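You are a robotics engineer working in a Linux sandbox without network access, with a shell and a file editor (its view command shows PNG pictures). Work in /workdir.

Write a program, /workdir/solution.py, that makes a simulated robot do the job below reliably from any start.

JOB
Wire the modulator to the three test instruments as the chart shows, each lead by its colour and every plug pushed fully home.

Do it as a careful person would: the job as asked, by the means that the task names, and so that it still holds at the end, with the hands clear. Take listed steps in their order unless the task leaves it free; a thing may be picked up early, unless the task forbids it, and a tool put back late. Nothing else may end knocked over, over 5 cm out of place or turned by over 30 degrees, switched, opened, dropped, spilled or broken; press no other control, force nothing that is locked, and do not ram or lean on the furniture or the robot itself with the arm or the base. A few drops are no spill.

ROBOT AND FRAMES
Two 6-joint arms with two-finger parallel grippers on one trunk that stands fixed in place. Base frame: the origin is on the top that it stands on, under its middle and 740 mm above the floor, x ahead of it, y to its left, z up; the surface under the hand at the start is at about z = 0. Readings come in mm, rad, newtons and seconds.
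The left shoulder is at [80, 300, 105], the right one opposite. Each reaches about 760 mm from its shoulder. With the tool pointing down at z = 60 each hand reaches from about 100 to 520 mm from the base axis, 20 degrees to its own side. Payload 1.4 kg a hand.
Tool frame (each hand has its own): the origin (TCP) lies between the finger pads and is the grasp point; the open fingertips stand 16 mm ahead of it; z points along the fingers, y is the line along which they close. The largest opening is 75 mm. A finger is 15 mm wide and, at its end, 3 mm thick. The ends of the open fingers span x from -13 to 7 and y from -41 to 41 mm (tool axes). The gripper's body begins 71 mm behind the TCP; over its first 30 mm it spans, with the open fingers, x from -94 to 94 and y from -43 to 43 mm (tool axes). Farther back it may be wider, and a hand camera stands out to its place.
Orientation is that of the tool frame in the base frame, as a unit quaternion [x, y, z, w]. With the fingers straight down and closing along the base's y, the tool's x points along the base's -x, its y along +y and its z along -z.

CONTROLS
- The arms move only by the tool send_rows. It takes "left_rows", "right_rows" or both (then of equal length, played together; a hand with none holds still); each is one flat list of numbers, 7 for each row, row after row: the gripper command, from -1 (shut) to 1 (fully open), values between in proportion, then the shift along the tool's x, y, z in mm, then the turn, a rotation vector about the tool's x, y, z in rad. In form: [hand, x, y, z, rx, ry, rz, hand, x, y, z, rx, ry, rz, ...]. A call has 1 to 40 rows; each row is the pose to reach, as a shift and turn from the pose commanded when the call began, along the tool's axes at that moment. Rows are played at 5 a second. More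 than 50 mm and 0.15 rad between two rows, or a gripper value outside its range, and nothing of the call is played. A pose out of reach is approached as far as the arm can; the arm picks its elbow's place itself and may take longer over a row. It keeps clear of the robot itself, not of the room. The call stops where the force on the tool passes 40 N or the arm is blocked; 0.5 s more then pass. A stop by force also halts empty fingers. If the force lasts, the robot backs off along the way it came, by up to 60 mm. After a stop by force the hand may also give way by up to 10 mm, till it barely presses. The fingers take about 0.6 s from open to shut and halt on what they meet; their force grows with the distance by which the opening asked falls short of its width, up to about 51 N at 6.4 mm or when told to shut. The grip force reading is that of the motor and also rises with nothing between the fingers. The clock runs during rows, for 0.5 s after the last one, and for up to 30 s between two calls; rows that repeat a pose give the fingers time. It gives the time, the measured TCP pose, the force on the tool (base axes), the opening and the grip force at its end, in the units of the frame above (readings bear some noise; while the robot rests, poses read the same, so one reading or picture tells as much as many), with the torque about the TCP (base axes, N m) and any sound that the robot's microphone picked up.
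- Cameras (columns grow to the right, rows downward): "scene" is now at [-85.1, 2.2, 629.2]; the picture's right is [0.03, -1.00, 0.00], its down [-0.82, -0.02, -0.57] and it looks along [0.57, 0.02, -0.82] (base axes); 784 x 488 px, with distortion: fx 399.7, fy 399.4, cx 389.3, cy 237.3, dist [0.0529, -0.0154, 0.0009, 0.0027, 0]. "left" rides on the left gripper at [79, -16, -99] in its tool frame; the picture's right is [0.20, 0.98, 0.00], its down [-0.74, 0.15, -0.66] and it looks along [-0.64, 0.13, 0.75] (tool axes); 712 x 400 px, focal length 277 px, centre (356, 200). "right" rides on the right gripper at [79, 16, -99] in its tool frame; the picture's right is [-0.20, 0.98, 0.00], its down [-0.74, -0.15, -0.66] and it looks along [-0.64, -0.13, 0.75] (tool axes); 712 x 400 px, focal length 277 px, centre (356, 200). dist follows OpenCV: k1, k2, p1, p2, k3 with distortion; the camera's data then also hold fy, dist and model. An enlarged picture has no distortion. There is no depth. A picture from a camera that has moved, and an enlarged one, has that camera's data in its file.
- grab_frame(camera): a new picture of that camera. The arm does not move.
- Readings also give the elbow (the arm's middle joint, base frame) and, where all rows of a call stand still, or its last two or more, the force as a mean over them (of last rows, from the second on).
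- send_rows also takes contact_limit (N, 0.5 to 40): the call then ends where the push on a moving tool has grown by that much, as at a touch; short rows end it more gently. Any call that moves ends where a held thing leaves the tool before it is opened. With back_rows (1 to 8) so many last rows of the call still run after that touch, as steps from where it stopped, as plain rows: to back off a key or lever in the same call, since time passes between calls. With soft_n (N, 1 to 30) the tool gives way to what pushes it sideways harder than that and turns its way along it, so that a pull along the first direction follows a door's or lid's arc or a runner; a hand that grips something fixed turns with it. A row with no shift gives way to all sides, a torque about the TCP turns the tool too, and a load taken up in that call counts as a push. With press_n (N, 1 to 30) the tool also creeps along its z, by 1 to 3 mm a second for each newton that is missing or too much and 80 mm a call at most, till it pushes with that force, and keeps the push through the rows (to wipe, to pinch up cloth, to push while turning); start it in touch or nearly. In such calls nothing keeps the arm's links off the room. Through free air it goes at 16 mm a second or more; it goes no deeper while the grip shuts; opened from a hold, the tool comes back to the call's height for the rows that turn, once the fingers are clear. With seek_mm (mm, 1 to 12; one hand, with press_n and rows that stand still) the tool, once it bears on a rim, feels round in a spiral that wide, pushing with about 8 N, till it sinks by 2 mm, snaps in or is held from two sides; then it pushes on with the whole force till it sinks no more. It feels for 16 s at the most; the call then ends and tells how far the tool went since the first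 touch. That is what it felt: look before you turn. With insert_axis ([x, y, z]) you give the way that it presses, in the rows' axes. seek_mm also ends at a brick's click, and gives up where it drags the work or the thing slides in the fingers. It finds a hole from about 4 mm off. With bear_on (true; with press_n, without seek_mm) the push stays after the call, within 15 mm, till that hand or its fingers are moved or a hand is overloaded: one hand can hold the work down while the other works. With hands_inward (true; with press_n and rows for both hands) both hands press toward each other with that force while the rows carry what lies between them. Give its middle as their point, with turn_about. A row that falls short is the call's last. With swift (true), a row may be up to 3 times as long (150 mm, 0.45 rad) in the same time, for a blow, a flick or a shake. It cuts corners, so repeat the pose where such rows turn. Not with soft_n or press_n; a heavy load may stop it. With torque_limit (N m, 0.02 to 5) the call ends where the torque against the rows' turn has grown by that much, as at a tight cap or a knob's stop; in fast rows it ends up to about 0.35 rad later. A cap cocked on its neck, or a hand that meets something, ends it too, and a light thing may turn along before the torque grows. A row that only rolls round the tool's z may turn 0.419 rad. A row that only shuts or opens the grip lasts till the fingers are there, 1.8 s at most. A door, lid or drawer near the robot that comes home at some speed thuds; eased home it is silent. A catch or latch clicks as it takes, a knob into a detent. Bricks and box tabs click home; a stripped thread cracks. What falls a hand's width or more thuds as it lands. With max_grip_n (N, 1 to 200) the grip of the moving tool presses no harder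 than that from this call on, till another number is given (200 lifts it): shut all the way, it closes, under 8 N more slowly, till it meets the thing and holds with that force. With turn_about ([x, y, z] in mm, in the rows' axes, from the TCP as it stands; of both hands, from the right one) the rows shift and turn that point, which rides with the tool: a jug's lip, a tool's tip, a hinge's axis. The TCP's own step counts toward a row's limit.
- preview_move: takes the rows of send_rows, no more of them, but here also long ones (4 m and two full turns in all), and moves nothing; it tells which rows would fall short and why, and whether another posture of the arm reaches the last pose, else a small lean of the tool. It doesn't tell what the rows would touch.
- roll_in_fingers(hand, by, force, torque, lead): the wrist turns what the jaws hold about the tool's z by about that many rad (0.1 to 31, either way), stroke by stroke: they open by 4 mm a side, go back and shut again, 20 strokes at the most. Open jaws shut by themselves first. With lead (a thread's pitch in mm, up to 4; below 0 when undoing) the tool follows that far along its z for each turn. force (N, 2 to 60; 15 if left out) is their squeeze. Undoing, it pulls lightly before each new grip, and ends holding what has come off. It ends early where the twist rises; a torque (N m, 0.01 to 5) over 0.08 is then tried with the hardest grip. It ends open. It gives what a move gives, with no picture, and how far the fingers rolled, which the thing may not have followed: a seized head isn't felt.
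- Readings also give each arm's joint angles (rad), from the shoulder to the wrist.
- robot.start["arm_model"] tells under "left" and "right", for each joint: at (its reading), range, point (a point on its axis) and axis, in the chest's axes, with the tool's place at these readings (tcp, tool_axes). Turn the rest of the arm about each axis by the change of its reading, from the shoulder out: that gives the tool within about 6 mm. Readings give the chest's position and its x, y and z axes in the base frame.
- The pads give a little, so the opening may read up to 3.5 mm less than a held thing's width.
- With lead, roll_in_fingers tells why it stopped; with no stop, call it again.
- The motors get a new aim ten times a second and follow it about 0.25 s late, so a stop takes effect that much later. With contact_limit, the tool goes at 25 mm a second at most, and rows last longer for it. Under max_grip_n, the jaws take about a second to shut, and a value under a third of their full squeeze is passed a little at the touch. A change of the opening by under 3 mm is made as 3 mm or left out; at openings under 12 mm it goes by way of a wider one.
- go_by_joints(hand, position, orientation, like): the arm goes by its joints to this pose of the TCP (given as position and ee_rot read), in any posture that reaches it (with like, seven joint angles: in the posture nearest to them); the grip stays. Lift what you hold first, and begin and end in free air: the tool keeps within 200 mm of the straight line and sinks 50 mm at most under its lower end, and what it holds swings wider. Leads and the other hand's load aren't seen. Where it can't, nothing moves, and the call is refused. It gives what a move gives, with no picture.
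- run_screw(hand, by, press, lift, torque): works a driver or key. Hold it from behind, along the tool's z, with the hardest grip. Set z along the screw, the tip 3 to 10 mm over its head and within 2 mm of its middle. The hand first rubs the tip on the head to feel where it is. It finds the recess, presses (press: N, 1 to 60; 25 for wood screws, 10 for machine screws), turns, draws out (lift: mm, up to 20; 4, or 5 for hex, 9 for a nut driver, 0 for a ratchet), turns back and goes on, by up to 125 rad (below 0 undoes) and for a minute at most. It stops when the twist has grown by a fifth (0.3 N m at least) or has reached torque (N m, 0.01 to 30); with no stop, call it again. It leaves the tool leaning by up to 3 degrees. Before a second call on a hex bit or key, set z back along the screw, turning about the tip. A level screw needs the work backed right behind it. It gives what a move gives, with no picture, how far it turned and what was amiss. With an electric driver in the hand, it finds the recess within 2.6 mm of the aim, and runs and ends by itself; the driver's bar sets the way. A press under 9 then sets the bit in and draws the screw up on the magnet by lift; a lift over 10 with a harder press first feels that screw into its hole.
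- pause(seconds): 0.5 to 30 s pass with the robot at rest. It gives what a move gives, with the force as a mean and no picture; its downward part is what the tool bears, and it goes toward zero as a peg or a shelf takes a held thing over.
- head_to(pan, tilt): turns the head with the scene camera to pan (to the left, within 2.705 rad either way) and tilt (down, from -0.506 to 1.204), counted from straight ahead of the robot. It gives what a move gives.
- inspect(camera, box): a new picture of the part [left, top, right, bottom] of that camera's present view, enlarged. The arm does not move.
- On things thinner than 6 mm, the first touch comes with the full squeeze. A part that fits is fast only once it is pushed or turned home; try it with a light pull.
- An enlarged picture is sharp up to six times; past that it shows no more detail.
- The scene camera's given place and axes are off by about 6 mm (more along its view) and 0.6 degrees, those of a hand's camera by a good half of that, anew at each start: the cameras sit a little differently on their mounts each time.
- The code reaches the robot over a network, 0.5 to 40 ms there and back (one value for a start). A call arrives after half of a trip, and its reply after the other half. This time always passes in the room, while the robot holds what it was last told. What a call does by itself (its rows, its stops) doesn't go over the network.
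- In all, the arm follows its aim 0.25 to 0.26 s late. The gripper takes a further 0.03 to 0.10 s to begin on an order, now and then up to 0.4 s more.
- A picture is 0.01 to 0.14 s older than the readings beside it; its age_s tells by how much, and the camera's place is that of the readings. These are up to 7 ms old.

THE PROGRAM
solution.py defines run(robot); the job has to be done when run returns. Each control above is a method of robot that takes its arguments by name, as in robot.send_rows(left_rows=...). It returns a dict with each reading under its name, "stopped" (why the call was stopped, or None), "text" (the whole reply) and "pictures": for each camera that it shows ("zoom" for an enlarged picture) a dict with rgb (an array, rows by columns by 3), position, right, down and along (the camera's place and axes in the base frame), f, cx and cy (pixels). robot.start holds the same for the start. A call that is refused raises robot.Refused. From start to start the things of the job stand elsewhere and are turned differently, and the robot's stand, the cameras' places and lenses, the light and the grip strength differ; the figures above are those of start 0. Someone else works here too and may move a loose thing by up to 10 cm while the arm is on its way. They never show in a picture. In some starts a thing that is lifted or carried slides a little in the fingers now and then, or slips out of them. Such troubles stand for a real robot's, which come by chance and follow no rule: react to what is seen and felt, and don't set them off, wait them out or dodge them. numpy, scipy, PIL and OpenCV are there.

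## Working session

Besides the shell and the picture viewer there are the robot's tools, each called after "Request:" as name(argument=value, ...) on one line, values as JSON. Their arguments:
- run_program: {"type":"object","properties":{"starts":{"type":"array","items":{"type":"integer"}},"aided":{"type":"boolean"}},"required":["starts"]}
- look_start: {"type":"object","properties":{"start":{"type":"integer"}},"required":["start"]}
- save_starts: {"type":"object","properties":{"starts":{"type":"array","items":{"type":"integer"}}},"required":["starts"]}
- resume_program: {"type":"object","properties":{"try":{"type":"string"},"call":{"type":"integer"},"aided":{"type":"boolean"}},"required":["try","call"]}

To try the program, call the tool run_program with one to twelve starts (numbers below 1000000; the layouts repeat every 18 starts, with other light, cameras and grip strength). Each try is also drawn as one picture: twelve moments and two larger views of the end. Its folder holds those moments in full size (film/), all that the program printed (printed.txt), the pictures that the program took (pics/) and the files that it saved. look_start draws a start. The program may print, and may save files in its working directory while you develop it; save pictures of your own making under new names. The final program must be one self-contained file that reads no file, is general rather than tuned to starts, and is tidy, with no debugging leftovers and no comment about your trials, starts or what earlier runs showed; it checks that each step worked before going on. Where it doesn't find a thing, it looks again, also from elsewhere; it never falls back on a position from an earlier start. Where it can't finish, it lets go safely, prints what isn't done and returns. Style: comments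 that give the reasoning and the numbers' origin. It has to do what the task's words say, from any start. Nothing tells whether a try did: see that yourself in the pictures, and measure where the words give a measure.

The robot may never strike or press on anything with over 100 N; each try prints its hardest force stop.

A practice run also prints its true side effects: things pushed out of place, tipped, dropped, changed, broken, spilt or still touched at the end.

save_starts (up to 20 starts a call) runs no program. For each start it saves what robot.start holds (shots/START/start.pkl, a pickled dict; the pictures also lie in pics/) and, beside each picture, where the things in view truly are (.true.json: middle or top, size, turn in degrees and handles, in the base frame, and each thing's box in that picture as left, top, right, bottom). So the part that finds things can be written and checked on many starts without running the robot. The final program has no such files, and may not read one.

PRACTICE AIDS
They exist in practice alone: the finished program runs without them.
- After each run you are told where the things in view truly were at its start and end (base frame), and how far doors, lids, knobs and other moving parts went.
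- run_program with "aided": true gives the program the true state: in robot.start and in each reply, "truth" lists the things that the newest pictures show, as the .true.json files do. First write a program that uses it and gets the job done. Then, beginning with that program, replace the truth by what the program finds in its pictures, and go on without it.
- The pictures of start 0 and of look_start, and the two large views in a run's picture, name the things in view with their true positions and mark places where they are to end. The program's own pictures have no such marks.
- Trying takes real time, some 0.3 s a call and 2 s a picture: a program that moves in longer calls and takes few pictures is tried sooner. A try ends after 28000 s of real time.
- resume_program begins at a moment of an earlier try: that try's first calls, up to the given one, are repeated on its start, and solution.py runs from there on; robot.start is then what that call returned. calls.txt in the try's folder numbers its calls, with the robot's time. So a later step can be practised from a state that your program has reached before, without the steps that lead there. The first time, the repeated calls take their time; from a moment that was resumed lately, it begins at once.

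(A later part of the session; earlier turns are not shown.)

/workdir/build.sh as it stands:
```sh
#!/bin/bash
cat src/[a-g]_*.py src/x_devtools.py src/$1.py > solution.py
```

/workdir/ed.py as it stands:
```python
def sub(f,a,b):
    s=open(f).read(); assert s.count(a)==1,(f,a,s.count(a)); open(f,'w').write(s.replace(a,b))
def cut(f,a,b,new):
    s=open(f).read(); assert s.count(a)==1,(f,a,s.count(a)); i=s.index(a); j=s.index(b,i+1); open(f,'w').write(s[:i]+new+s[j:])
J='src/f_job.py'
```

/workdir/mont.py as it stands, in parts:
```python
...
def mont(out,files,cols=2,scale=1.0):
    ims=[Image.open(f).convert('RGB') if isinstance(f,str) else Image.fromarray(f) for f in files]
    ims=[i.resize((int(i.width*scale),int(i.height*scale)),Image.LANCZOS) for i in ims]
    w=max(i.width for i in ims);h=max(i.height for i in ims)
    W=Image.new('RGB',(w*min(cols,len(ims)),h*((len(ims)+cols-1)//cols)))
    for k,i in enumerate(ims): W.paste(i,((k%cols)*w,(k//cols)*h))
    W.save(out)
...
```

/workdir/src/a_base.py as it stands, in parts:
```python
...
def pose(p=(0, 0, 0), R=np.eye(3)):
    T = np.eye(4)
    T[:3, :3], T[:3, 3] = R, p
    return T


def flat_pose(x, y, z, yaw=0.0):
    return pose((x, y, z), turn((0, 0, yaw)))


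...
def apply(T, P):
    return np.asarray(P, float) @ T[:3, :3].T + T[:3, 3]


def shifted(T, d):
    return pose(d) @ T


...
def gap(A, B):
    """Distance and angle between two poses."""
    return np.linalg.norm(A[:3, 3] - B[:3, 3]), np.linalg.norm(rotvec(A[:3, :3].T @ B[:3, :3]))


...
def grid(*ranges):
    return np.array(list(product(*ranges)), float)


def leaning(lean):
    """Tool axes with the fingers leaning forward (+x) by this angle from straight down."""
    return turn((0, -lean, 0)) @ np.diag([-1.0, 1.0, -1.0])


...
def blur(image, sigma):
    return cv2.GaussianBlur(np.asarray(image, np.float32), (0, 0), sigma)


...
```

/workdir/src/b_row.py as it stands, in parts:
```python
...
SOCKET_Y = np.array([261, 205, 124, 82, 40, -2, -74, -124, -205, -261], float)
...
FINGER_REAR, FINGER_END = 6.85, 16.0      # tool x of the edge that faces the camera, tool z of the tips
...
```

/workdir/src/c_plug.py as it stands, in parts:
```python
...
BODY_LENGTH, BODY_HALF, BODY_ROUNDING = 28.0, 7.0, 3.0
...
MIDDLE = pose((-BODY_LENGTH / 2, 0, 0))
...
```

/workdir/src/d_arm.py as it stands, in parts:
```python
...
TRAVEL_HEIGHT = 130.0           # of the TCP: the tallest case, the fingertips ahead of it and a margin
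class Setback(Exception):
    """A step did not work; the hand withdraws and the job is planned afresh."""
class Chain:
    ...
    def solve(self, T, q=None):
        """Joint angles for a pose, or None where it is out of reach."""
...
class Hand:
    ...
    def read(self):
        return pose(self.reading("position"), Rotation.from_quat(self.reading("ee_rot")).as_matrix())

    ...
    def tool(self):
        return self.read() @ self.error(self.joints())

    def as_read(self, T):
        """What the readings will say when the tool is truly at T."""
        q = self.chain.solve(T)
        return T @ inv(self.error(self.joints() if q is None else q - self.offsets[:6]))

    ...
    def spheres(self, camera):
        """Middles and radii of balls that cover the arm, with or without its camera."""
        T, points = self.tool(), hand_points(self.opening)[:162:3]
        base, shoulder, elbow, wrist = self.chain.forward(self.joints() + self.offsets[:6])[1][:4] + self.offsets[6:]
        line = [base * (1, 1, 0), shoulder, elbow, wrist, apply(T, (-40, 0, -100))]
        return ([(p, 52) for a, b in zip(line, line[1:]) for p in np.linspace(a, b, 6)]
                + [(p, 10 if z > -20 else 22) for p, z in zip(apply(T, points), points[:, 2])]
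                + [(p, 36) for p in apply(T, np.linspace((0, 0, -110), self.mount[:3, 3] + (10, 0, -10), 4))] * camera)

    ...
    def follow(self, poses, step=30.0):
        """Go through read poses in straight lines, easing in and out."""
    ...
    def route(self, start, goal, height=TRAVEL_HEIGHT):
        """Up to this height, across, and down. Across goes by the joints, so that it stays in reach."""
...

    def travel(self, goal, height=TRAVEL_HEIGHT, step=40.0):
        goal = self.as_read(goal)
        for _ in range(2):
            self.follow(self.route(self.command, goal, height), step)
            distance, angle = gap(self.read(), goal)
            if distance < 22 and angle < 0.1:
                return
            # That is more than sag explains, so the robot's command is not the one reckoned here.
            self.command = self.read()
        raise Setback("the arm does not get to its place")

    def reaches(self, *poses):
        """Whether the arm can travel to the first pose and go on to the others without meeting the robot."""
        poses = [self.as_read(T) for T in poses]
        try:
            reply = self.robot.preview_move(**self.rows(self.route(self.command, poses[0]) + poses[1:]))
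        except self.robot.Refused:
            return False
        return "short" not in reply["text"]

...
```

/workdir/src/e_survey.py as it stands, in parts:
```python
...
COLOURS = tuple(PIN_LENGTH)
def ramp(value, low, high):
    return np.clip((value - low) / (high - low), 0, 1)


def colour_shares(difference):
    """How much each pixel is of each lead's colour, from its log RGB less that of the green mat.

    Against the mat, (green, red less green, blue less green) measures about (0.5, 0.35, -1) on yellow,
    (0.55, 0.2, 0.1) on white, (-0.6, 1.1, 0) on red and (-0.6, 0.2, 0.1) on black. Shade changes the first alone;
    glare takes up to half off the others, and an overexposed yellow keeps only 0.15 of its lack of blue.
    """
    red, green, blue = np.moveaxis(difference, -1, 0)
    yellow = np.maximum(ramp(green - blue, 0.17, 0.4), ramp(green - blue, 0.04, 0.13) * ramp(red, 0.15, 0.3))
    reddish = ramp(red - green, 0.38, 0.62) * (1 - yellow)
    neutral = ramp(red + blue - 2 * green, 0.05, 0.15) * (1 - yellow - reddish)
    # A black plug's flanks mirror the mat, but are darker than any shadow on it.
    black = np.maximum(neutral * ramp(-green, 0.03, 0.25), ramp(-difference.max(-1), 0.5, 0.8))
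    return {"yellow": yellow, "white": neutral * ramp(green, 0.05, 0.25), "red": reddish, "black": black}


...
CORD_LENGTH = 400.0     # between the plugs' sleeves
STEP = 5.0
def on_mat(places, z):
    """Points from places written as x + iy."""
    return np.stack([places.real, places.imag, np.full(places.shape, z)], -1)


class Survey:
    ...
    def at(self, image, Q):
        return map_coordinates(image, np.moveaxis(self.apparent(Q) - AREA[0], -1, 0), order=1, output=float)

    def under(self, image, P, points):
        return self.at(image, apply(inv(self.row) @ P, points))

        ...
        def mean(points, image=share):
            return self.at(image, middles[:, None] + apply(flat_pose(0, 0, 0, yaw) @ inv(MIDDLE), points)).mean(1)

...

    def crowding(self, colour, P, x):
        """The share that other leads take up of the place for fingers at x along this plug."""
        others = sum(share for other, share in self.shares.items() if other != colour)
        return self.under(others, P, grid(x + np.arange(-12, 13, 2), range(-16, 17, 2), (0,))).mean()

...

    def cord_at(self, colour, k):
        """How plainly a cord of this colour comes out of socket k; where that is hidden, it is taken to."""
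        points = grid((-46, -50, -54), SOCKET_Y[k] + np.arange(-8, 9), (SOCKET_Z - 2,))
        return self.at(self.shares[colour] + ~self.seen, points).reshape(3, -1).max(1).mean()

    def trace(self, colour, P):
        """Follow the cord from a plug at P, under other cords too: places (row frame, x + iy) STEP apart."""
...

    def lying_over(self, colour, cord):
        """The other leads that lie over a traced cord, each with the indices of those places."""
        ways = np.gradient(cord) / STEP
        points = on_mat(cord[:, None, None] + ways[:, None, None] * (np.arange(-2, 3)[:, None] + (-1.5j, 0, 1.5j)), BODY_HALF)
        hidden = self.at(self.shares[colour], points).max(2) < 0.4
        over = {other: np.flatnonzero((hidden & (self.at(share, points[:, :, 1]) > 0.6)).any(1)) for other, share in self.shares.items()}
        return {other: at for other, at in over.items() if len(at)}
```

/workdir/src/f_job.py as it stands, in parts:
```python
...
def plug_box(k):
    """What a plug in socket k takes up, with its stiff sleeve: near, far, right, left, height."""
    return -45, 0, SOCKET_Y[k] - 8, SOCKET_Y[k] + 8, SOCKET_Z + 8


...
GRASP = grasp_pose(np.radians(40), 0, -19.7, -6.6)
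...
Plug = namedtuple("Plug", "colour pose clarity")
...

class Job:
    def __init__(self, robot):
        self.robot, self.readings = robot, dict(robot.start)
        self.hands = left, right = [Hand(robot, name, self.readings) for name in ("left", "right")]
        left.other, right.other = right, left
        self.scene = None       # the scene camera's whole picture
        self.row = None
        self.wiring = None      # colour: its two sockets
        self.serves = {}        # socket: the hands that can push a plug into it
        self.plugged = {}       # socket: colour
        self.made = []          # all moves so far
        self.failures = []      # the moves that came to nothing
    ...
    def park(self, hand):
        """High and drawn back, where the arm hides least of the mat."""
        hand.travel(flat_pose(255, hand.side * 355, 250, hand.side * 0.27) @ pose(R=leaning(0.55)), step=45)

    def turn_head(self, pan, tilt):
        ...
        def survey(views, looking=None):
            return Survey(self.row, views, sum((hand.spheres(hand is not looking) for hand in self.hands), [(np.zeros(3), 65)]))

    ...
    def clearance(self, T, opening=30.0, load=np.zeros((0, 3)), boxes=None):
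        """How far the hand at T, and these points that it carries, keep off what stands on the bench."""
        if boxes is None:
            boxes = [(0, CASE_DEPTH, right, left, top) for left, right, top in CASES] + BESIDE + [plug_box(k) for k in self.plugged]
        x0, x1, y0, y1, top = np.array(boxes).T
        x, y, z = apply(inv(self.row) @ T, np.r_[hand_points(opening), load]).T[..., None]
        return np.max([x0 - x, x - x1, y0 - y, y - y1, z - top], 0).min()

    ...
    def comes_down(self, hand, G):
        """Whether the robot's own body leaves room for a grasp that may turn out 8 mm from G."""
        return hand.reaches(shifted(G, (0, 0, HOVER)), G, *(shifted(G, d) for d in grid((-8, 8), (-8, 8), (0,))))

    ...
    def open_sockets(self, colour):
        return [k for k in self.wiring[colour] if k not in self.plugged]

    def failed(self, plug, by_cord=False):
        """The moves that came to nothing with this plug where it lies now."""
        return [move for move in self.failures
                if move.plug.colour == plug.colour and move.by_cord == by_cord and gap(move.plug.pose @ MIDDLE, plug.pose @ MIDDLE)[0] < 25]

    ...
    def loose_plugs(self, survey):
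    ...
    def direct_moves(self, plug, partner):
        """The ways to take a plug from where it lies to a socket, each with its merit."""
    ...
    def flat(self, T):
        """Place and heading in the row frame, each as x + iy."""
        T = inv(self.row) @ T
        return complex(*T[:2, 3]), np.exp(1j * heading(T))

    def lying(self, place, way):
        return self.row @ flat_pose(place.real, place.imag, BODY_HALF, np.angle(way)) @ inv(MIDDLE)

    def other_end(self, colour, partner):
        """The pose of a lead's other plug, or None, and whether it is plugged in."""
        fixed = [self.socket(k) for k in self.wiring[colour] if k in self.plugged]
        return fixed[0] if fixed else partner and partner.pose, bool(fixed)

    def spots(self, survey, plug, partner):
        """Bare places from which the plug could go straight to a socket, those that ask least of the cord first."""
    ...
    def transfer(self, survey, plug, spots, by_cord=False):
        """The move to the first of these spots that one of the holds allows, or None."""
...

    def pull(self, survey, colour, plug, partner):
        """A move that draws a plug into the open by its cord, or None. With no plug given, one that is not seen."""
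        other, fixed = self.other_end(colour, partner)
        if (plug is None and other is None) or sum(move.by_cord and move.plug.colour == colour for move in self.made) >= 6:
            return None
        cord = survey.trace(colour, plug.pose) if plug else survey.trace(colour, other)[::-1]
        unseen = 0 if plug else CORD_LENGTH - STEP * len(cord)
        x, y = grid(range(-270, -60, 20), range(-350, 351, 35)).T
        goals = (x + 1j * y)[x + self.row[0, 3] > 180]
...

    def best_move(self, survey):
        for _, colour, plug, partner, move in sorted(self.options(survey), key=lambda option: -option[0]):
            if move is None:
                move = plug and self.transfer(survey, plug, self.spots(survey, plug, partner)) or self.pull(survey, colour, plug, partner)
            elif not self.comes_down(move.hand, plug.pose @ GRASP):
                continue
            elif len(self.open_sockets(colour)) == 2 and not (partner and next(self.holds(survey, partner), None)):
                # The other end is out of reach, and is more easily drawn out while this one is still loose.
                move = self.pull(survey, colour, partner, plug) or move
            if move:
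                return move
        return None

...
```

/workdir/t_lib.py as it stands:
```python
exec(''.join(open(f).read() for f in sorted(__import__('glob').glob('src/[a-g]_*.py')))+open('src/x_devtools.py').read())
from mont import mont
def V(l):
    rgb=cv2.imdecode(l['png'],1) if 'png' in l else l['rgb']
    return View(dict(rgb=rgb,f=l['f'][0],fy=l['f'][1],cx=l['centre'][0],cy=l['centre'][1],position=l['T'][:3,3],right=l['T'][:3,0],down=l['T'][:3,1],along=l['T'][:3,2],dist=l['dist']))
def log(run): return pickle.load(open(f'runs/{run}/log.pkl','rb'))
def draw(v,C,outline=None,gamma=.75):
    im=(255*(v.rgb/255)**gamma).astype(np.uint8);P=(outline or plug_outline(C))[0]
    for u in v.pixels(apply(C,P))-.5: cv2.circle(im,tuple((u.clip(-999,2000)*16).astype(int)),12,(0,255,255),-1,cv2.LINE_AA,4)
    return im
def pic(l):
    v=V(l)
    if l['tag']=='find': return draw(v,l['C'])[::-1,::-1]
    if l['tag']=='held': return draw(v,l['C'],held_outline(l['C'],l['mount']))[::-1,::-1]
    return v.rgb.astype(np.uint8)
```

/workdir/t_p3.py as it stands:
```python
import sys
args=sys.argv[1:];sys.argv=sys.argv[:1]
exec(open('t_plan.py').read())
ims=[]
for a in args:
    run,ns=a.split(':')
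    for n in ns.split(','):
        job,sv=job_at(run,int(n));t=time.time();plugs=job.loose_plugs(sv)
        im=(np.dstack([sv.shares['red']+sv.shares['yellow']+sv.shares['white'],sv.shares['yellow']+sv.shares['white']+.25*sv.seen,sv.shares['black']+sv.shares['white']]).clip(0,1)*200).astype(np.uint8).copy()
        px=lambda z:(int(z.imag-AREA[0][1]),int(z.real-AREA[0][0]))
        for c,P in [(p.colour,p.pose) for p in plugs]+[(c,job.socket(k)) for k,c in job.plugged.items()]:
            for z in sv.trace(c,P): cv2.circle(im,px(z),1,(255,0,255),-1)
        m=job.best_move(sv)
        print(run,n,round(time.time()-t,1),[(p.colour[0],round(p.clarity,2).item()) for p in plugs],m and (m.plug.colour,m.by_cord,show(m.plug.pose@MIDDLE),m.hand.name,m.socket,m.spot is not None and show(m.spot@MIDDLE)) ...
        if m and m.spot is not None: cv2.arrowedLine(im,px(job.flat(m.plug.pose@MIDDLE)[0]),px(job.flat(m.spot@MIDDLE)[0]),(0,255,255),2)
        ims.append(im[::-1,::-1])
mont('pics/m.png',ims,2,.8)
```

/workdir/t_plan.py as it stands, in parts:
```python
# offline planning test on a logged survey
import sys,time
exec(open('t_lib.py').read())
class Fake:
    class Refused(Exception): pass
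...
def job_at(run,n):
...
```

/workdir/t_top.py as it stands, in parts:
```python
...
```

```bash
cd /workdir; python3 - <<'E'
from ed import *
S='src/e_survey.py'
s=open(S).read();i=s.index('    def lying_over(')
open(S,'w').write(s[:i]+'''    def crossings(self, colour, cord):
        """Where other leads cross a traced cord or its plug: for each, the distances from the plug's sleeve."""
        along = STEP * np.arange(-5, len(cord))
        cord = np.r_[cord[0] + (cord[0] - cord[1]) * np.arange(5, 0, -1), cord]
        # Yellow outshines what lies on it, so a lead that shows on both sides counts too.
        offsets = np.arange(-10, 11)[:, None] + (-10j, 0, 10j)
        points = on_mat(cord[:, None, None] + np.gradient(cord)[:, None, None] / STEP * offsets, BODY_HALF)
        found = {other: np.sort(self.at(share, points).max(1)[:, [0, 1, 1, 2]])[:, 2] > 0.7 for other, share in self.shares.items()}
        return {other: along[at] for other, at in found.items() if other != colour and at.any()}
''')
E
cat > t_p4.py <<'E'
import sys
args=sys.argv[1:];sys.argv=sys.argv[:1]
exec(open('t_plan.py').read())
for a in args:
    run,ns=a.split(':')
    for n in ns.split(',') if ns else sorted({l['group'] for l in log(run) if l['tag']=='tile'}):
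        job,sv=job_at(run,int(n));plugs=job.loose_plugs(sv);out=[]
        for c,P,tag in [(p.colour,p.pose,f'{(p.pose@MIDDLE)[1,3]:.0f}') for p in plugs]:
            cord=sv.trace(c,P)
            if len(cord)<3: continue
            over=sv.crossings(c,cord)
            if not ns: over={o:i for o,i in over.items() if i[0]<0}
            if over: out.append(f"{c[0]}{tag}:"+''.join(f' {o[0]}{i[0]:.0f}..{i[-1]:.0f}' for o,i in over.items())+' |')
        if out: print(run,n,*out)
E
python3 t_p4.py 023_start11:195 023_start6:238,280 022_start12:45,165 022_start4:185 020_start0:80 021_start9:42; echo; python3 t_p4.py 023_start5: 023_start8: 023_start10: 022_start1: 022_start4: 022_start9:
```

```text
023_start11 195 y-139: r95..110 |
023_start6 238 b-258: r210..210 | b190: w-5..60 |
023_start6 280 b189: w-5..60 |
022_start12 45 y66: r220..240 | y-392: r180..195 | r-218: y20..25 |
022_start12 165 y-390: r155..330 | b199: w310..330 | b-258: w85..105 |
022_start4 185 y-167: r185..200 b115..130 | r-276: y315..315 b220..220 | r143: y110..115 b205..210 | b-246: y350..370 r290..305 |
020_start0 80 y-302: r155..350 b145..160 | y149: r75..275 b265..285 | r-162: y45..370 b65..295 | b200: y305..305 r125..305 | b-263: y110..120 r120..295 |
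021_start9 42 y163: r85..105 | y-296: r320..340 | w-146: b220..225 | w306: b195..200 | r289: y135..165 | r-163: y255..285 | b-227: w295..315 |

023_start5 118 r244: y-25..170 |
023_start5 172 r244: y-25..170 |
023_start5 211 r244: y-25..165 |
023_start5 237 r244: y-25..165 |
023_start5 268 r244: y-25..165 |
023_start5 311 r244: y-25..165 |
023_start8 207 b211: w-10..125 |
023_start10 123 b240: y-5..100 |
023_start10 166 w94: y-15..0 |
023_start10 203 w102: y-10..5 |
023_start10 273 b-139: r-5..155 |
023_start10 312 b-139: r-5..150 |
023_start10 355 b-142: r-5..150 |
023_start10 390 b-142: r-5..150 |
022_start1 116 y-136: r-5..145 |
022_start1 162 y-136: r-5..145 |
022_start1 203 y-136: r-5..145 |
022_start1 238 y-136: r-5..145 |
022_start1 368 y-136: r-5..150 |
022_start1 403 y-136: r-5..150 |
022_start1 440 y-130: r-15..150 |
022_start4 234 w-156: b-25..-25 |
022_start4 381 w-156: b-25..-25 |
022_start4 402 w-156: b-25..-25 |
022_start4 481 r68: y-5..10 |
022_start9 514 w301: b-20..200 |
022_start9 601 w123: y-5..45 |
022_start9 605 w123: y-5..45 |
```

```bash
cd /workdir; sed -i 's/(-10j, 0, 10j)/(-13j, 0, 13j)/; s/offsets = np.arange(-10, 11)/offsets = np.arange(-12, 13)/' src/e_survey.py; python3 t_p4.py 023_start11:195 022_start9:514; python3 t_top.py 022_start9:514,601 023_start10:166,273 022_start4:234 022_start1:440
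```

```text
023_start11 195 y-139: r90..110 |
022_start9 514 w301: b-20..200 | b-227: w285..305 | b134: w110..130 |
```

View /workdir/pics/m.png

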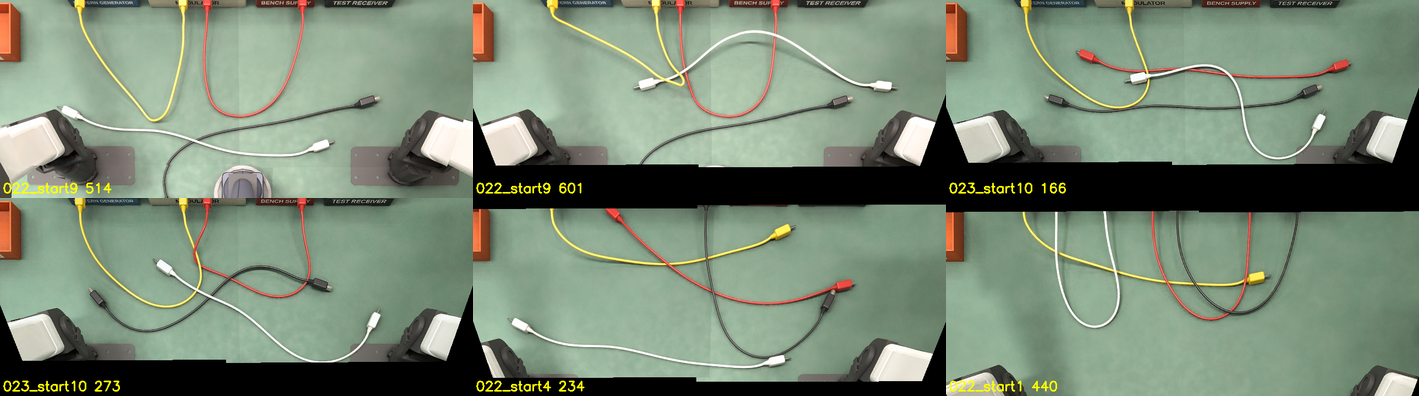

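```bash
cd /workdir; cat > t_p6.py <<'E'
import sys
args=sys.argv[1:];sys.argv=sys.argv[:1]
exec(open('t_plan.py').read())
f=colour_shares;K={}
def colour_shares(d): K['d']=d;return f(d)
np.set_printoptions(precision=2,linewidth=250)
for a in args:
    run,ns=a.split(':')
    for n in ns.split(','):
        job,sv=job_at(run,int(n));d=K['d']
        y=cv2.erode((sv.shares['yellow']>.9).astype(np.uint8),np.ones((3,3)))>0;y2=sv.shares['yellow']>.5;r=sv.shares['red']>.9
        far=cv2.dilate(sv.shares['red'],np.ones((25,25)))<.5
        rg=d[...,0]-d[...,1];gb=d[...,1]-d[...,2]
        print(run,n,'yellow rg',np.quantile(rg[y2&far],[.5,.99,.999]),'red rg',np.quantile(rg[r],[.1,.5,.9]),'red gb',np.quantile(gb[r],[.5,.99]),'yellow near red',np.sort(rg[y2&~far])[-40::8] if (y2&~far).any() else '')
E
python3 t_p6.py 023_start11:195 020_start0:80 022_start12:45,165 022_start4:185 021_start9:42 022_start1:440 023_start5:118 023_start6:238 023_start8:50 023_start10:50 020_start3:50 021_start3:50 021_start4:50
```

```text
023_start11 195 yellow rg [0.2  0.27 0.33] red rg [0.67 0.81 0.95] red gb [-0.03  0.03] yellow near red [0.84 0.84 0.84 0.84 0.84]
020_start0 80 yellow rg [0.32 0.4  0.41] red rg [0.68 0.91 1.25] red gb [-0.02  0.04] yellow near red [0.57 0.72 0.77 0.89 1.07]
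022_start12 45 yellow rg [0.28 0.4  0.41] red rg [0.7  0.93 1.25] red gb [-0.02  0.05] yellow near red [0.45 0.55 0.68 0.85 0.96]
022_start12 165 yellow rg [0.28 0.4  0.41] red rg [0.68 0.84 0.98] red gb [-0.04  0.01] yellow near red [0.57 0.65 0.7  0.79 0.83]
022_start4 185 yellow rg [0.2  0.36 0.39] red rg [0.7  0.93 1.22] red gb [-0.02  0.04] yellow near red [0.34 0.41 0.52 0.68 0.81]
021_start9 42 yellow rg [0.18 0.36 0.4 ] red rg [0.66 0.86 1.19] red gb [-0.02  0.06] yellow near red [0.83 0.85 0.88 0.92 0.96]
022_start1 440 yellow rg [0.2  0.37 0.38] red rg [0.68 0.85 1.02] red gb [-0.02  0.03] yellow near red [0.69 0.76 0.83 0.86 0.91]
023_start5 118 yellow rg [0.23 0.31 0.33] red rg [0.71 0.96 1.25] red gb [-0.02  0.04] yellow near red [0.8  0.87 0.93 1.01 1.07]
023_start6 238 yellow rg [0.24 0.34 0.37] red rg [0.68 0.89 1.16] red gb [-0.03  0.05] yellow near red [0.8  0.85 0.92 0.99 1.07]
023_start8 50 yellow rg [0.21 0.37 0.39] red rg [0.71 0.94 1.23] red gb [-0.02  0.05] yellow near red [0.3  0.31 0.35 0.45 0.65]
023_start10 50 yellow rg [0.21 0.35 0.37] red rg [0.71 0.94 1.21] red gb [-0.02  0.07] yellow near red [0.79 0.8  0.8  0.8  0.81]
020_start3 50 yellow rg [0.28 0.38 0.4 ] red rg [0.72 0.94 1.24] red gb [-0.02  0.07] yellow near red [0.91 0.94 1.   1.07 1.11]
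021_start3 50 yellow rg [0.28 0.38 0.39] red rg [0.71 0.94 1.23] red gb [-0.02  0.08] yellow near red [0.96 0.97 1.04 1.09 1.17]
021_start4 50 yellow rg [0.22 0.4  0.43] red rg [0.73 0.99 1.28] red gb [-0.01  0.07] yellow near red [0.78 0.82 0.87 0.92 1.  ]
```

```bash
cd /workdir; python3 - <<'E'
from ed import *
S='src/e_survey.py'
cut(S,'    yellow = np.maximum(','    neutral =','''    reddish = ramp(red - green, 0.42, 0.62)
    yellow = np.maximum(ramp(green - blue, 0.17, 0.4), ramp(green - blue, 0.04, 0.13) * ramp(red, 0.15, 0.3)) * (1 - reddish)
''')
s=open(S).read();i=s.index('    def crossings(')
open(S,'w').write(s[:i]+'''    def lying_over(self, colour, cord):
        """Where other leads lie over a traced cord or its plug: for each, the distances from the plug's sleeve."""
        along = STEP * np.arange(-6, len(cord))
        cord = np.r_[cord[0] + (cord[0] - cord[1]) * np.arange(6, 0, -1), cord]
        offsets = np.arange(-2, 3)[:, None] + (-1.5j, 0, 1.5j)
        points = on_mat(cord[:, None, None] + np.gradient(cord)[:, None, None] / STEP * offsets, BODY_HALF)
        hidden = self.at(self.shares[colour], points).max(2) < 0.4
        over = {other: along[(hidden & (self.at(share, points[:, :, 1]) > 0.6)).any(1)] for other, share in self.shares.items()}
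        return {other: at for other, at in over.items() if len(at)}
''')
sub('src/d_arm.py',"return ([(p, 52) for a, b in","return ([(shoulder, 70)] + [(p, 52) for a, b in")
sub('t_p4.py','sv.crossings','sv.lying_over')
E
python3 t_p4.py 023_start11:195 023_start6:238,280 022_start12:45,165 022_start4:185 020_start0:80 021_start9:42 023_start10:166,273; echo; python3 t_p4.py 023_start5: 023_start8: 023_start10: 022_start1: 022_start4: 022_start9: 021_start3: 021_start4: | awk '{k=$1 $3 $4; if(k!=p) print; p=k}'
```

```text
023_start11 195 y-139: r-20..100 |
023_start6 238 r246: w5..125 | b190: w5..50 |
023_start6 280 r247: y120..125 w15..130 | b189: w5..50 |
022_start12 45 y66: r230..230 | y-392: r185..190 |
022_start12 165 y-390: r160..325 | b199: w320..320 | b-258: w95..95 |
022_start4 185 y-167: r190..195 b120..120 |
020_start0 80 y-302: r160..350 b150..155 | y149: r80..270 b275..275 | b200: r135..295 | b-263: r125..285 |
021_start9 42 y163: r90..95 | y-296: r330..335 | r289: y145..155 | r-163: y265..270 | b-227: w305..305 |
023_start10 166 r185: y85..90 w145..240 | r-274: y330..330 w175..270 | b240: w315..315 | b-217: w100..100 |
023_start10 273 b264: w215..220 | b-139: w195..195 |

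023_start5 118 r243: y-30..160 |
023_start5 211 r243: y-30..155 |
022_start1 440 y-128: r-10..140 |
021_start3 305 r135: y-30..110 |
021_start3 340 r149: y-20..100 |
021_start4 576 r180: w-30..-30 |
```

```bash
cd /workdir; python3 - <<'E'
from ed import *
S='src/e_survey.py'
cut(S,'    def crowding(','    def cord_at(','''    def others(self, colour):
        return sum(share for other, share in self.shares.items() if other != colour)

    def crowding(self, colour, P, x):
        """The share that other leads take up of the place for fingers at x along this plug."""
        return self.under(self.others(colour), P, grid(x + np.arange(-12, 13, 2), range(-16, 17, 2), (0,))).mean()

''')
cut(J,'    def pull(','    def best_move(','''    def cords(self, survey, colour, plug, partner):
        """A cord as it is traced from either end, the longer first. Each runs from this plug on (None: one that
        is not seen) and comes with the length that is missing there."""
        other, _ = self.other_end(colour, partner)
        cords = [(survey.trace(colour, plug.pose), 0)] if plug else []
        if other is not None:
            cord = survey.trace(colour, other)[::-1]
            cords.append((cord, CORD_LENGTH - STEP * len(cord)))
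        return sorted((found for found in cords if len(found[0]) > 4), key=lambda found: -len(found[0]))

    def pinned(self, survey, colour, cord, unseen):
        """How much of this cord has to come out from under other leads before its plug is carried off, or 0."""
        goal, length = complex(-110, SOCKET_Y[self.open_sockets(colour)].mean()), 0
        for other, along in survey.lying_over(colour, cord).items():
            # Carried back over that lead, the plug hooks it. That may pull it out, unless there is cord to spare.
            hooks = survey.at(survey.shares[other], on_mat(np.linspace(cord[0], goal, 300), BODY_HALF)).max() > 0.5
            place, ends = cord[max(0, int(along[0] / STEP))], -45 + 1j * SOCKET_Y[[k for k in self.wiring[other] if k in self.plugged]]
            if unseen + along[0] < 20 or hooks and any(np.abs(goal - ends) > np.abs(place - ends) + unseen + along[0] - 40):
                length = max(length, along[-1], STEP)
        return length

    def pull(self, survey, colour, plug, partner):
        """A move that draws a plug into the open by its cord, or None."""
        if sum(move.by_cord and move.plug.colour == colour for move in self.made) >= 6:
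            return None
        other, fixed = self.other_end(colour, partner)
        x, y = grid(range(-270, -60, 20), range(-350, 351, 35)).T
        goals, clutter = (x + 1j * y)[x + self.row[0, 3] > 180], blur(survey.others(colour), 14)
        for cord, unseen in self.cords(survey, colour, plug, partner):
            pinned = self.pinned(survey, colour, cord, unseen)
            last = int(pinned / STEP)
            for i in range(last + (7 if pinned else 2), len(cord) - 2, 3):
                ahead, way = unseen + STEP * i, cord[i - 2] - cord[i + 2]
                piece = Plug(colour, self.lying(cord[i], way), 1.0)
                # From a socket the cord hangs in the air for some 130 mm.
                if fixed and CORD_LENGTH - ahead < 130:
                    break
                if survey.crowding(colour, piece.pose, -BODY_LENGTH / 2) > 0.03 or self.failed(piece, True):
                    continue
                # The plug trails like a thing on a string. It should come to lie on bare mat within both hands' reach.
                back = cord[last] - goals
                ends = goals + back / np.abs(back) * np.minimum(ahead + 25, np.abs(back) + unseen + pinned)
                inside = np.clip(ends.real, max(210 - self.row[0, 3], -230), -100) + 1j * np.clip(ends.imag, -230, 230)
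                costs = (np.abs(ends - inside) + 0.15 * np.abs(goals - cord[i]) + 15 * np.abs(np.angle(back / way))
                         + 150 * survey.at(clutter, on_mat(ends, BODY_HALF)) + bool(pinned) * np.maximum(0, ahead + 85 - np.abs(back)))
                allowed = np.abs(back) > STEP * (i - last) + 40
                if fixed:
                    allowed &= np.abs(goals - self.flat(other @ pose((-45, 0, 0)))[0]) < CORD_LENGTH - ahead - 20
                order = np.flatnonzero(allowed)[np.argsort(costs[allowed])]
                move = self.transfer(survey, piece, (self.lying(goals[k], back[k]) for k in order), by_cord=True)
                if move:
                    return move
        return None

    def turn_of(self, survey, plug, plugs, partner):
        """How soon this plug should be dealt with, and whether it is pinned."""
        colour, sockets = plug.colour, SOCKET_Y[list(self.wiring[plug.colour])]
        # A lead is finished before the next is begun. Plugs near the fronts go first, before loops come to lie on them.
        merit = 2.0 * (len(self.open_sockets(colour)) == 1) + self.flat(plug.pose)[0].real / 400
        merit -= 3 * max(0, 0.7 - plug.clarity) + 0.7 * len(self.failed(plug))
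        # A finished loop reaches 215 mm from the fronts, and would cover what lies there.
        places = [self.flat(other.pose @ MIDDLE)[0] for other in plugs if other.colour != colour]
        merit -= 0.4 * sum(place.real > -215 and sockets.min() - 40 < place.imag < sockets.max() + 60 for place in places)
        for cord, unseen in self.cords(survey, colour, plug, partner)[:1]:
            # A loose lead that lies on this one goes first, or it would be hooked.
            merit -= 0.8 * any(self.open_sockets(other) for other in survey.lying_over(colour, cord))
            if self.pinned(survey, colour, cord, unseen):
                return merit - 1.0, True
        return merit, False

    def options(self, survey):
        """Each thing that could be done next, with its merit."""
        plugs = self.loose_plugs(survey)
        # The loose plugs to which a plug in each open socket would bar the way.
        bars = {k: [plug for plug in plugs if self.clearance(plug.pose @ GRASP, boxes=[plug_box(k)]) < 10]
                for k in self.serves if k not in self.plugged}
        for colour in COLOURS:
            sockets, ends = self.open_sockets(colour), [plug for plug in plugs if plug.colour == colour]
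            if len(ends) < len(sockets):
                yield 0.0, Option(colour, None, ends[0] if ends else None, False, None)
            for plug, partner in zip(ends, ends[::-1] if len(ends) == 2 else [None]):
                merit, pinned = self.turn_of(survey, plug, plugs, partner)
                crowded = 10 * max(0, survey.crowding(colour, plug.pose, apply(GRASP, (0, 0, FINGER_END))[0]) - 0.06)
                early = [k for k in sockets if any(other is not plug for other in bars[k])]
                direct = list(self.direct_moves(plug, partner))
                for more, move in direct:
                    yield merit + more - crowded - 1.2 * bool(early) - 2.5 * (move.socket in early), Option(colour, plug, partner, pinned, move)
                # A plug whose socket has to wait is shifted only if it is in the way itself.
                waits = bool(early and direct) and not any(other is plug for barred in bars.values() for other in barred)
                yield merit - 1.4 - 3.7 * waits, Option(colour, plug, partner, pinned, None)

''')
cut(J,'    def best_move(','            elif not self.comes_down(','''    def best_move(self, survey):
        for _, (colour, plug, partner, pinned, move) in sorted(self.options(survey), key=lambda option: -option[0]):
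            freeing = pinned and self.pull(survey, colour, plug, partner)
            if freeing:
                return freeing
            if move is None:
                move = plug and self.transfer(survey, plug, self.spots(survey, plug, partner)) or self.pull(survey, colour, plug, partner)
''')
sub(J,"\n\n\nclass Job:",'''
# A plug (None if it is not seen), its lead's other loose plug, and the move straight to a socket if that is meant.
Option = namedtuple("Option", "colour plug partner pinned move")


class Job:''')
D='src/d_arm.py'
cut(D,'    def travel(','    def reaches(','''    def travel(self, goal, height=TRAVEL_HEIGHT, step=40.0):
        goal = self.as_read(goal)
        self.follow(self.route(self.command, goal, height), step)
        # Sag explains 22 mm. A hooked cord holds the soft arm back by more than that with hardly any force.
        distance, angle = gap(self.read(), goal)
        if distance > 25 or angle > 0.12:
            raise Setback("the arm does not get to its place")

    def swing_to(self, goal):
        """Go by the joints to a pose high up. This does not build on the command reckoned so far, and so renews it."""
        self.follow([shifted(self.command, (0, 0, max(0, TRAVEL_HEIGHT - self.tool()[2, 3])))])
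        goal = self.as_read(goal)
        like = np.insert(self.chain.solve(goal), 2, 0)
        self.readings.update(self.robot.go_by_joints(hand=self.name, position=goal[:3, 3].tolist(), like=like.tolist(),
                                                     orientation=Rotation.from_matrix(goal[:3, :3]).as_quat().tolist()))
        self.command = self.read() if self.readings["stopped"] else goal

''')
sub(J,'''        hand.travel(flat_pose(255, hand.side * 355, 250, hand.side * 0.27) @ pose(R=leaning(0.55)), step=45)
''','''        T = flat_pose(255, hand.side * 355, 250, hand.side * 0.27) @ pose(R=leaning(0.55))
        try:
            hand.travel(T, step=45)
        except Setback as setback:
            print(f"Parking the {hand.name} hand: {setback}")
            hand.swing_to(T)
''')
sub('t_p3.py',"m=job.best_move(sv)","m=job.best_move(sv);m and m.spot is not None and m.by_cord and cv2.circle(im,px(job.flat(m.spot@MIDDLE)[0]),5,(0,255,255),1)")
sub('t_p3.py',"mont('pics/m.png',ims,2,.8)","mont('pics/m.png',[i[:340,60:840] for i in ims],3,.6)")
E
python3 t_p3.py 023_start11:195 023_start6:45,82,122,238,280 022_start12:165 022_start1:440 023_start5:311 021_start3:340 023_start8:207 023_start10:123
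```

```text
023_start11 195 1.8 [('y', 0.83), ('w', 0.86), ('w', 0.84), ('b', 0.95), ('b', 0.9)] ('white', False, '[ 184.1 -193.6    7. ] [  0.    0.  -66.9]', 'left', 2, False)
023_start6 45 1.3 [('y', 0.97), ('y', 0.94), ('w', 0.96), ('w', 0.92), ('r', 0.92), ('r', 0.92), ('b', 0.94), ('b', 0.89)] ('white', False, '[208.2 340.1   7. ] [ 0.   0.  59.7]', 'left', 1, False)
023_start6 82 1.1 [('y', 0.97), ('w', 0.96), ('w', 0.92), ('r', 0.93), ('r', 0.89), ('b', 0.96), ('b', 0.87)] ('yellow', False, '[ 324.8 -107.     7. ] [  0.    0.  -64.6]', 'left', 3, False)
023_start6 122 1.2 [('w', 0.96), ('w', 0.92), ('r', 0.94), ('r', 0.87), ('b', 0.94), ('b', 0.89)] ('red', False, '[ 346.9 -209.7    7. ] [  0.    0.  -60.3]', 'right', 7, False)
023_start6 238 1.0 [('r', 0.6), ('b', 0.86), ('b', 0.78)] ('black', False, '[ 270.2 -258.4    7. ] [  0.   0. -58.]', 'right', 8, False)
023_start6 280 0.8 [('r', 0.58), ('b', 0.82)] ('black', True, '[195.3  78.    7. ] [ 0.   0.  97.2]', 'left', None, '[299.9 -74.    7. ] [  0.    0.  119.8]')
022_start12 165 1.5 [('y', 0.93), ('w', 0.92), ('w', 0.91), ('b', 0.96), ('b', 0.9)] ('white', False, '[ 211.6 -405.1    7. ] [  0.    0.  -60.2]', 'right', 2, False)
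022_start1 440 1.0 [('y', 0.82)] ('yellow', True, '[324.1  70.2   7. ] [   0.     0.  -101.8]', 'left', None, '[372.6 295.3   7. ] [   0.     0.  -101.7]')
023_start5 311 0.9 [('r', 0.77), ('b', 0.97), ('b', 0.87)] ('red', True, '[264.3  30.7   7. ] [ 0.   0.  76.6]', 'right', None, '[ 212.1 -229.1    7. ] [ 0.   0.  78.4]')
021_start3 340 1.1 [('w', 0.79), ('w', 0.65), ('r', 0.83), ('b', 0.89), ('b', 0.61)] ('black', False, '[ 252.2 -296.2    7. ] [  0.    0.  -35.2]', 'right', 8, False)
023_start8 207 0.7 [('r', 0.99), ('r', 0.96), ('b', 0.86), ('b', 0.8)] ('red', False, '[ 348.3 -169.3    7. ] [  0.    0.  -59.6]', 'right', 7, False)
023_start10 123 1.3 [('w', 0.92), ('w', 0.87), ('r', 0.99), ('r', 0.89), ('b', 0.89), ('b', 0.77)] ('red', False, '[ 240.6 -274.4    7. ] [  0.    0.  -71.9]', 'left', 7, False)
```

View /workdir/pics/m.png

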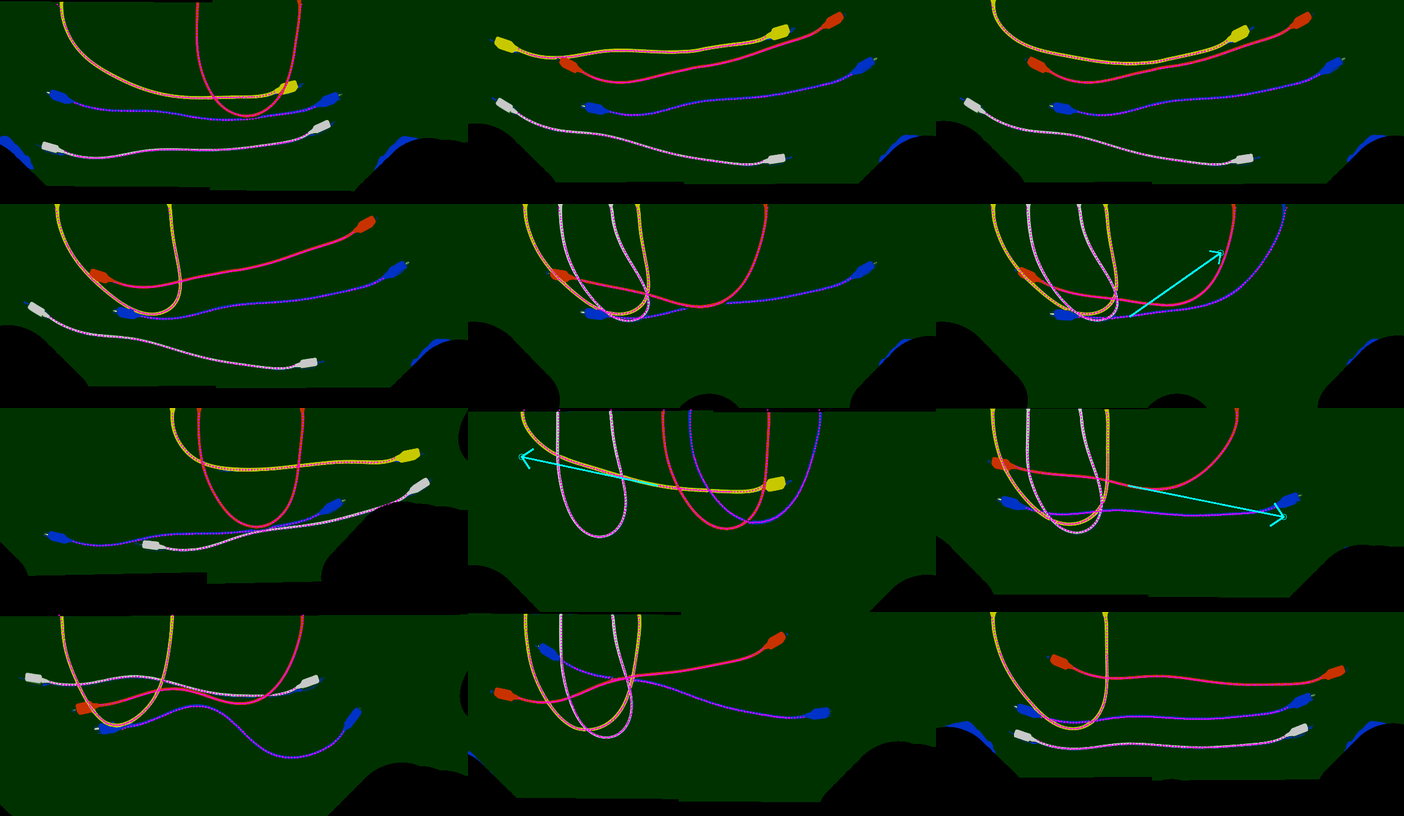

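```bash
cd /workdir; python3 - <<'E'
from ed import *
cut(J,'    def turn_of(','            elif not self.comes_down(','''    def urgency(self, plug, plugs):
        """A lead is finished before the next is begun, and plugs go before loops come to lie on them."""
        sockets = self.wiring[plug.colour]
        right, left = sorted(SOCKET_Y[list(sockets)])
        # This lead's loop will reach 215 mm from the fronts, over the plugs there that belong to the other side.
        places = [self.flat(other.pose @ MIDDLE)[0] for other in plugs
                  if min(self.wiring[other.colour]) > max(sockets) or max(self.wiring[other.colour]) < min(sockets)]
        covered = sum(place.real > -215 and right - 60 < place.imag < left + 60 for place in places)
        return 2.0 * (len(self.open_sockets(plug.colour)) == 1) + self.flat(plug.pose)[0].real / 300 - 0.4 * covered

    def options(self, survey):
        """Each thing that could be done next, with its merit."""
        plugs = self.loose_plugs(survey)
        # The loose plugs to which a plug in each open socket would bar the way.
        bars = {k: [plug for plug in plugs if self.clearance(plug.pose @ GRASP, boxes=[plug_box(k)]) < 10]
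                for k in self.serves if k not in self.plugged}
        for colour in COLOURS:
            sockets, ends = self.open_sockets(colour), [plug for plug in plugs if plug.colour == colour]
            if len(ends) < len(sockets):
                yield 0.0, Option(colour, None, ends[0] if ends else None, by_cord=True)
            for plug, partner in zip(ends, ends[::-1] if len(ends) == 2 else [None]):
                merit = self.urgency(plug, plugs)
                for cord, unseen in self.cords(survey, colour, plug, partner)[:1]:
                    # A loose lead that lies on this one goes first, or it would be hooked.
                    merit -= 0.8 * any(self.open_sockets(other) for other in survey.lying_over(colour, cord))
                    if self.pinned(survey, colour, cord, unseen):
                        yield merit + 0.3, Option(colour, plug, partner, by_cord=True)
                        merit -= 0.5
                merit -= 3 * max(0, 0.7 - plug.clarity) + 0.7 * len(self.failed(plug))
                crowded = 10 * max(0, survey.crowding(colour, plug.pose, apply(GRASP, (0, 0, FINGER_END))[0]) - 0.06)
                early = [k for k in sockets if any(other is not plug for other in bars[k])]
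                direct = list(self.direct_moves(plug, partner))
                for more, move in direct:
                    yield merit + more - crowded - 1.2 * bool(early) - 2.5 * (move.socket in early), Option(colour, plug, partner, move)
                # A plug whose socket has to wait is shifted only if it is in the way itself.
                waits = bool(early and direct) and not any(other is plug for barred in bars.values() for other in barred)
                yield merit - 1.4 - 3.7 * waits, Option(colour, plug, partner)

    def best_move(self, survey):
        for _, (colour, plug, partner, move, by_cord) in sorted(self.options(survey), key=lambda option: -option[0]):
            if move is None:
                move = not by_cord and self.transfer(survey, plug, self.spots(survey, plug, partner)) or self.pull(survey, colour, plug, partner)
''')
cut(J,'# A plug (None if it is not seen), its','\n\nclass Job','''# A plug (None if it is not seen) and its lead's other loose one; without a move to a socket, it is to be laid elsewhere.
Option = namedtuple("Option", "colour plug partner move by_cord", defaults=(None, False))
''')
E
python3 t_p3.py 023_start11:45,195 023_start6:45,82,122,238,280 022_start12:45,165 023_start8:45,207 023_start10:45,123 | cut -c1-30,100-; ./build.sh x_dev
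```

```text
023_start11 45 1.7 [('y', 1.0), 0.96), ('b', 0.87)] ('red', True, '[ 356.3 -268.4    7. ] [  0.    0.  -66.4]', 'right', None, '[ 274.4 -201.1    7. ] [  0.    0.  -41.4]')
023_start11 195 1.6 [('y', 0.8e, '[231.6  20.    7. ] [  0.    0.  -90.6]', 'left', None, '[251.3 218.8   7. ] [  0.    0.  -94.8]')
023_start6 45 1.2 [('y', 0.97)b', 0.94), ('b', 0.89)] ('yellow', False, '[309.6 341.1   7. ] [ 0.   0.  72.6]', 'left', 0, False)
023_start6 82 1.1 [('y', 0.97)b', 0.87)] ('yellow', False, '[ 324.8 -107.     7. ] [  0.    0.  -64.6]', 'left', 3, False)
023_start6 122 1.4 [('w', 0.96'red', False, '[ 346.9 -209.7    7. ] [  0.    0.  -60.3]', 'right', 7, False)
023_start6 238 0.9 [('r', 0.6) 0.  73.4]', 'right', None, '[ 199.5 -143.5    7. ] [ 0.   0.  82.6]')
023_start6 280 0.8 [('r', 0.58 'right', None, '[ 279.5 -143.9    7. ] [  0.   0. 103.]')
022_start12 45 1.3 [('y', 0.99'b', 0.97), ('b', 0.9)] ('black', False, '[138.1 199.3   7. ] [ 0.   0.  73.9]', 'right', 5, False)
022_start12 165 1.8 [('y', 0.9se, '[ 262.9 -389.6    7. ] [  0.    0.  -83.1]', 'right', None, '[ 222.9 -275.2    7. ] [  0.    0.  -91.1]')
023_start8 45 1.3 [('y', 1.0),', 0.97), ('b', 0.82)] ('red', False, '[ 348.4 -169.3    7. ] [  0.    0.  -59.3]', 'right', 7, False)
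023_start8 207 0.8 [('r', 0.99.3    7. ] [  0.    0.  -59.6]', 'right', 7, False)
023_start10 45 1.5 [('y', 1.0)b', 0.97), ('b', 0.9)] ('red', False, '[261.9 185.    7. ] [ 0.   0.  67.1]', 'right', 4, False)
023_start10 123 1.3 [('w', 0.9('red', True, '[234.6  69.4   7. ] [ 0.   0.  94.1]', 'right', None, '[241.5 -83.5   7. ] [ 0.   0.  92.2]')
```

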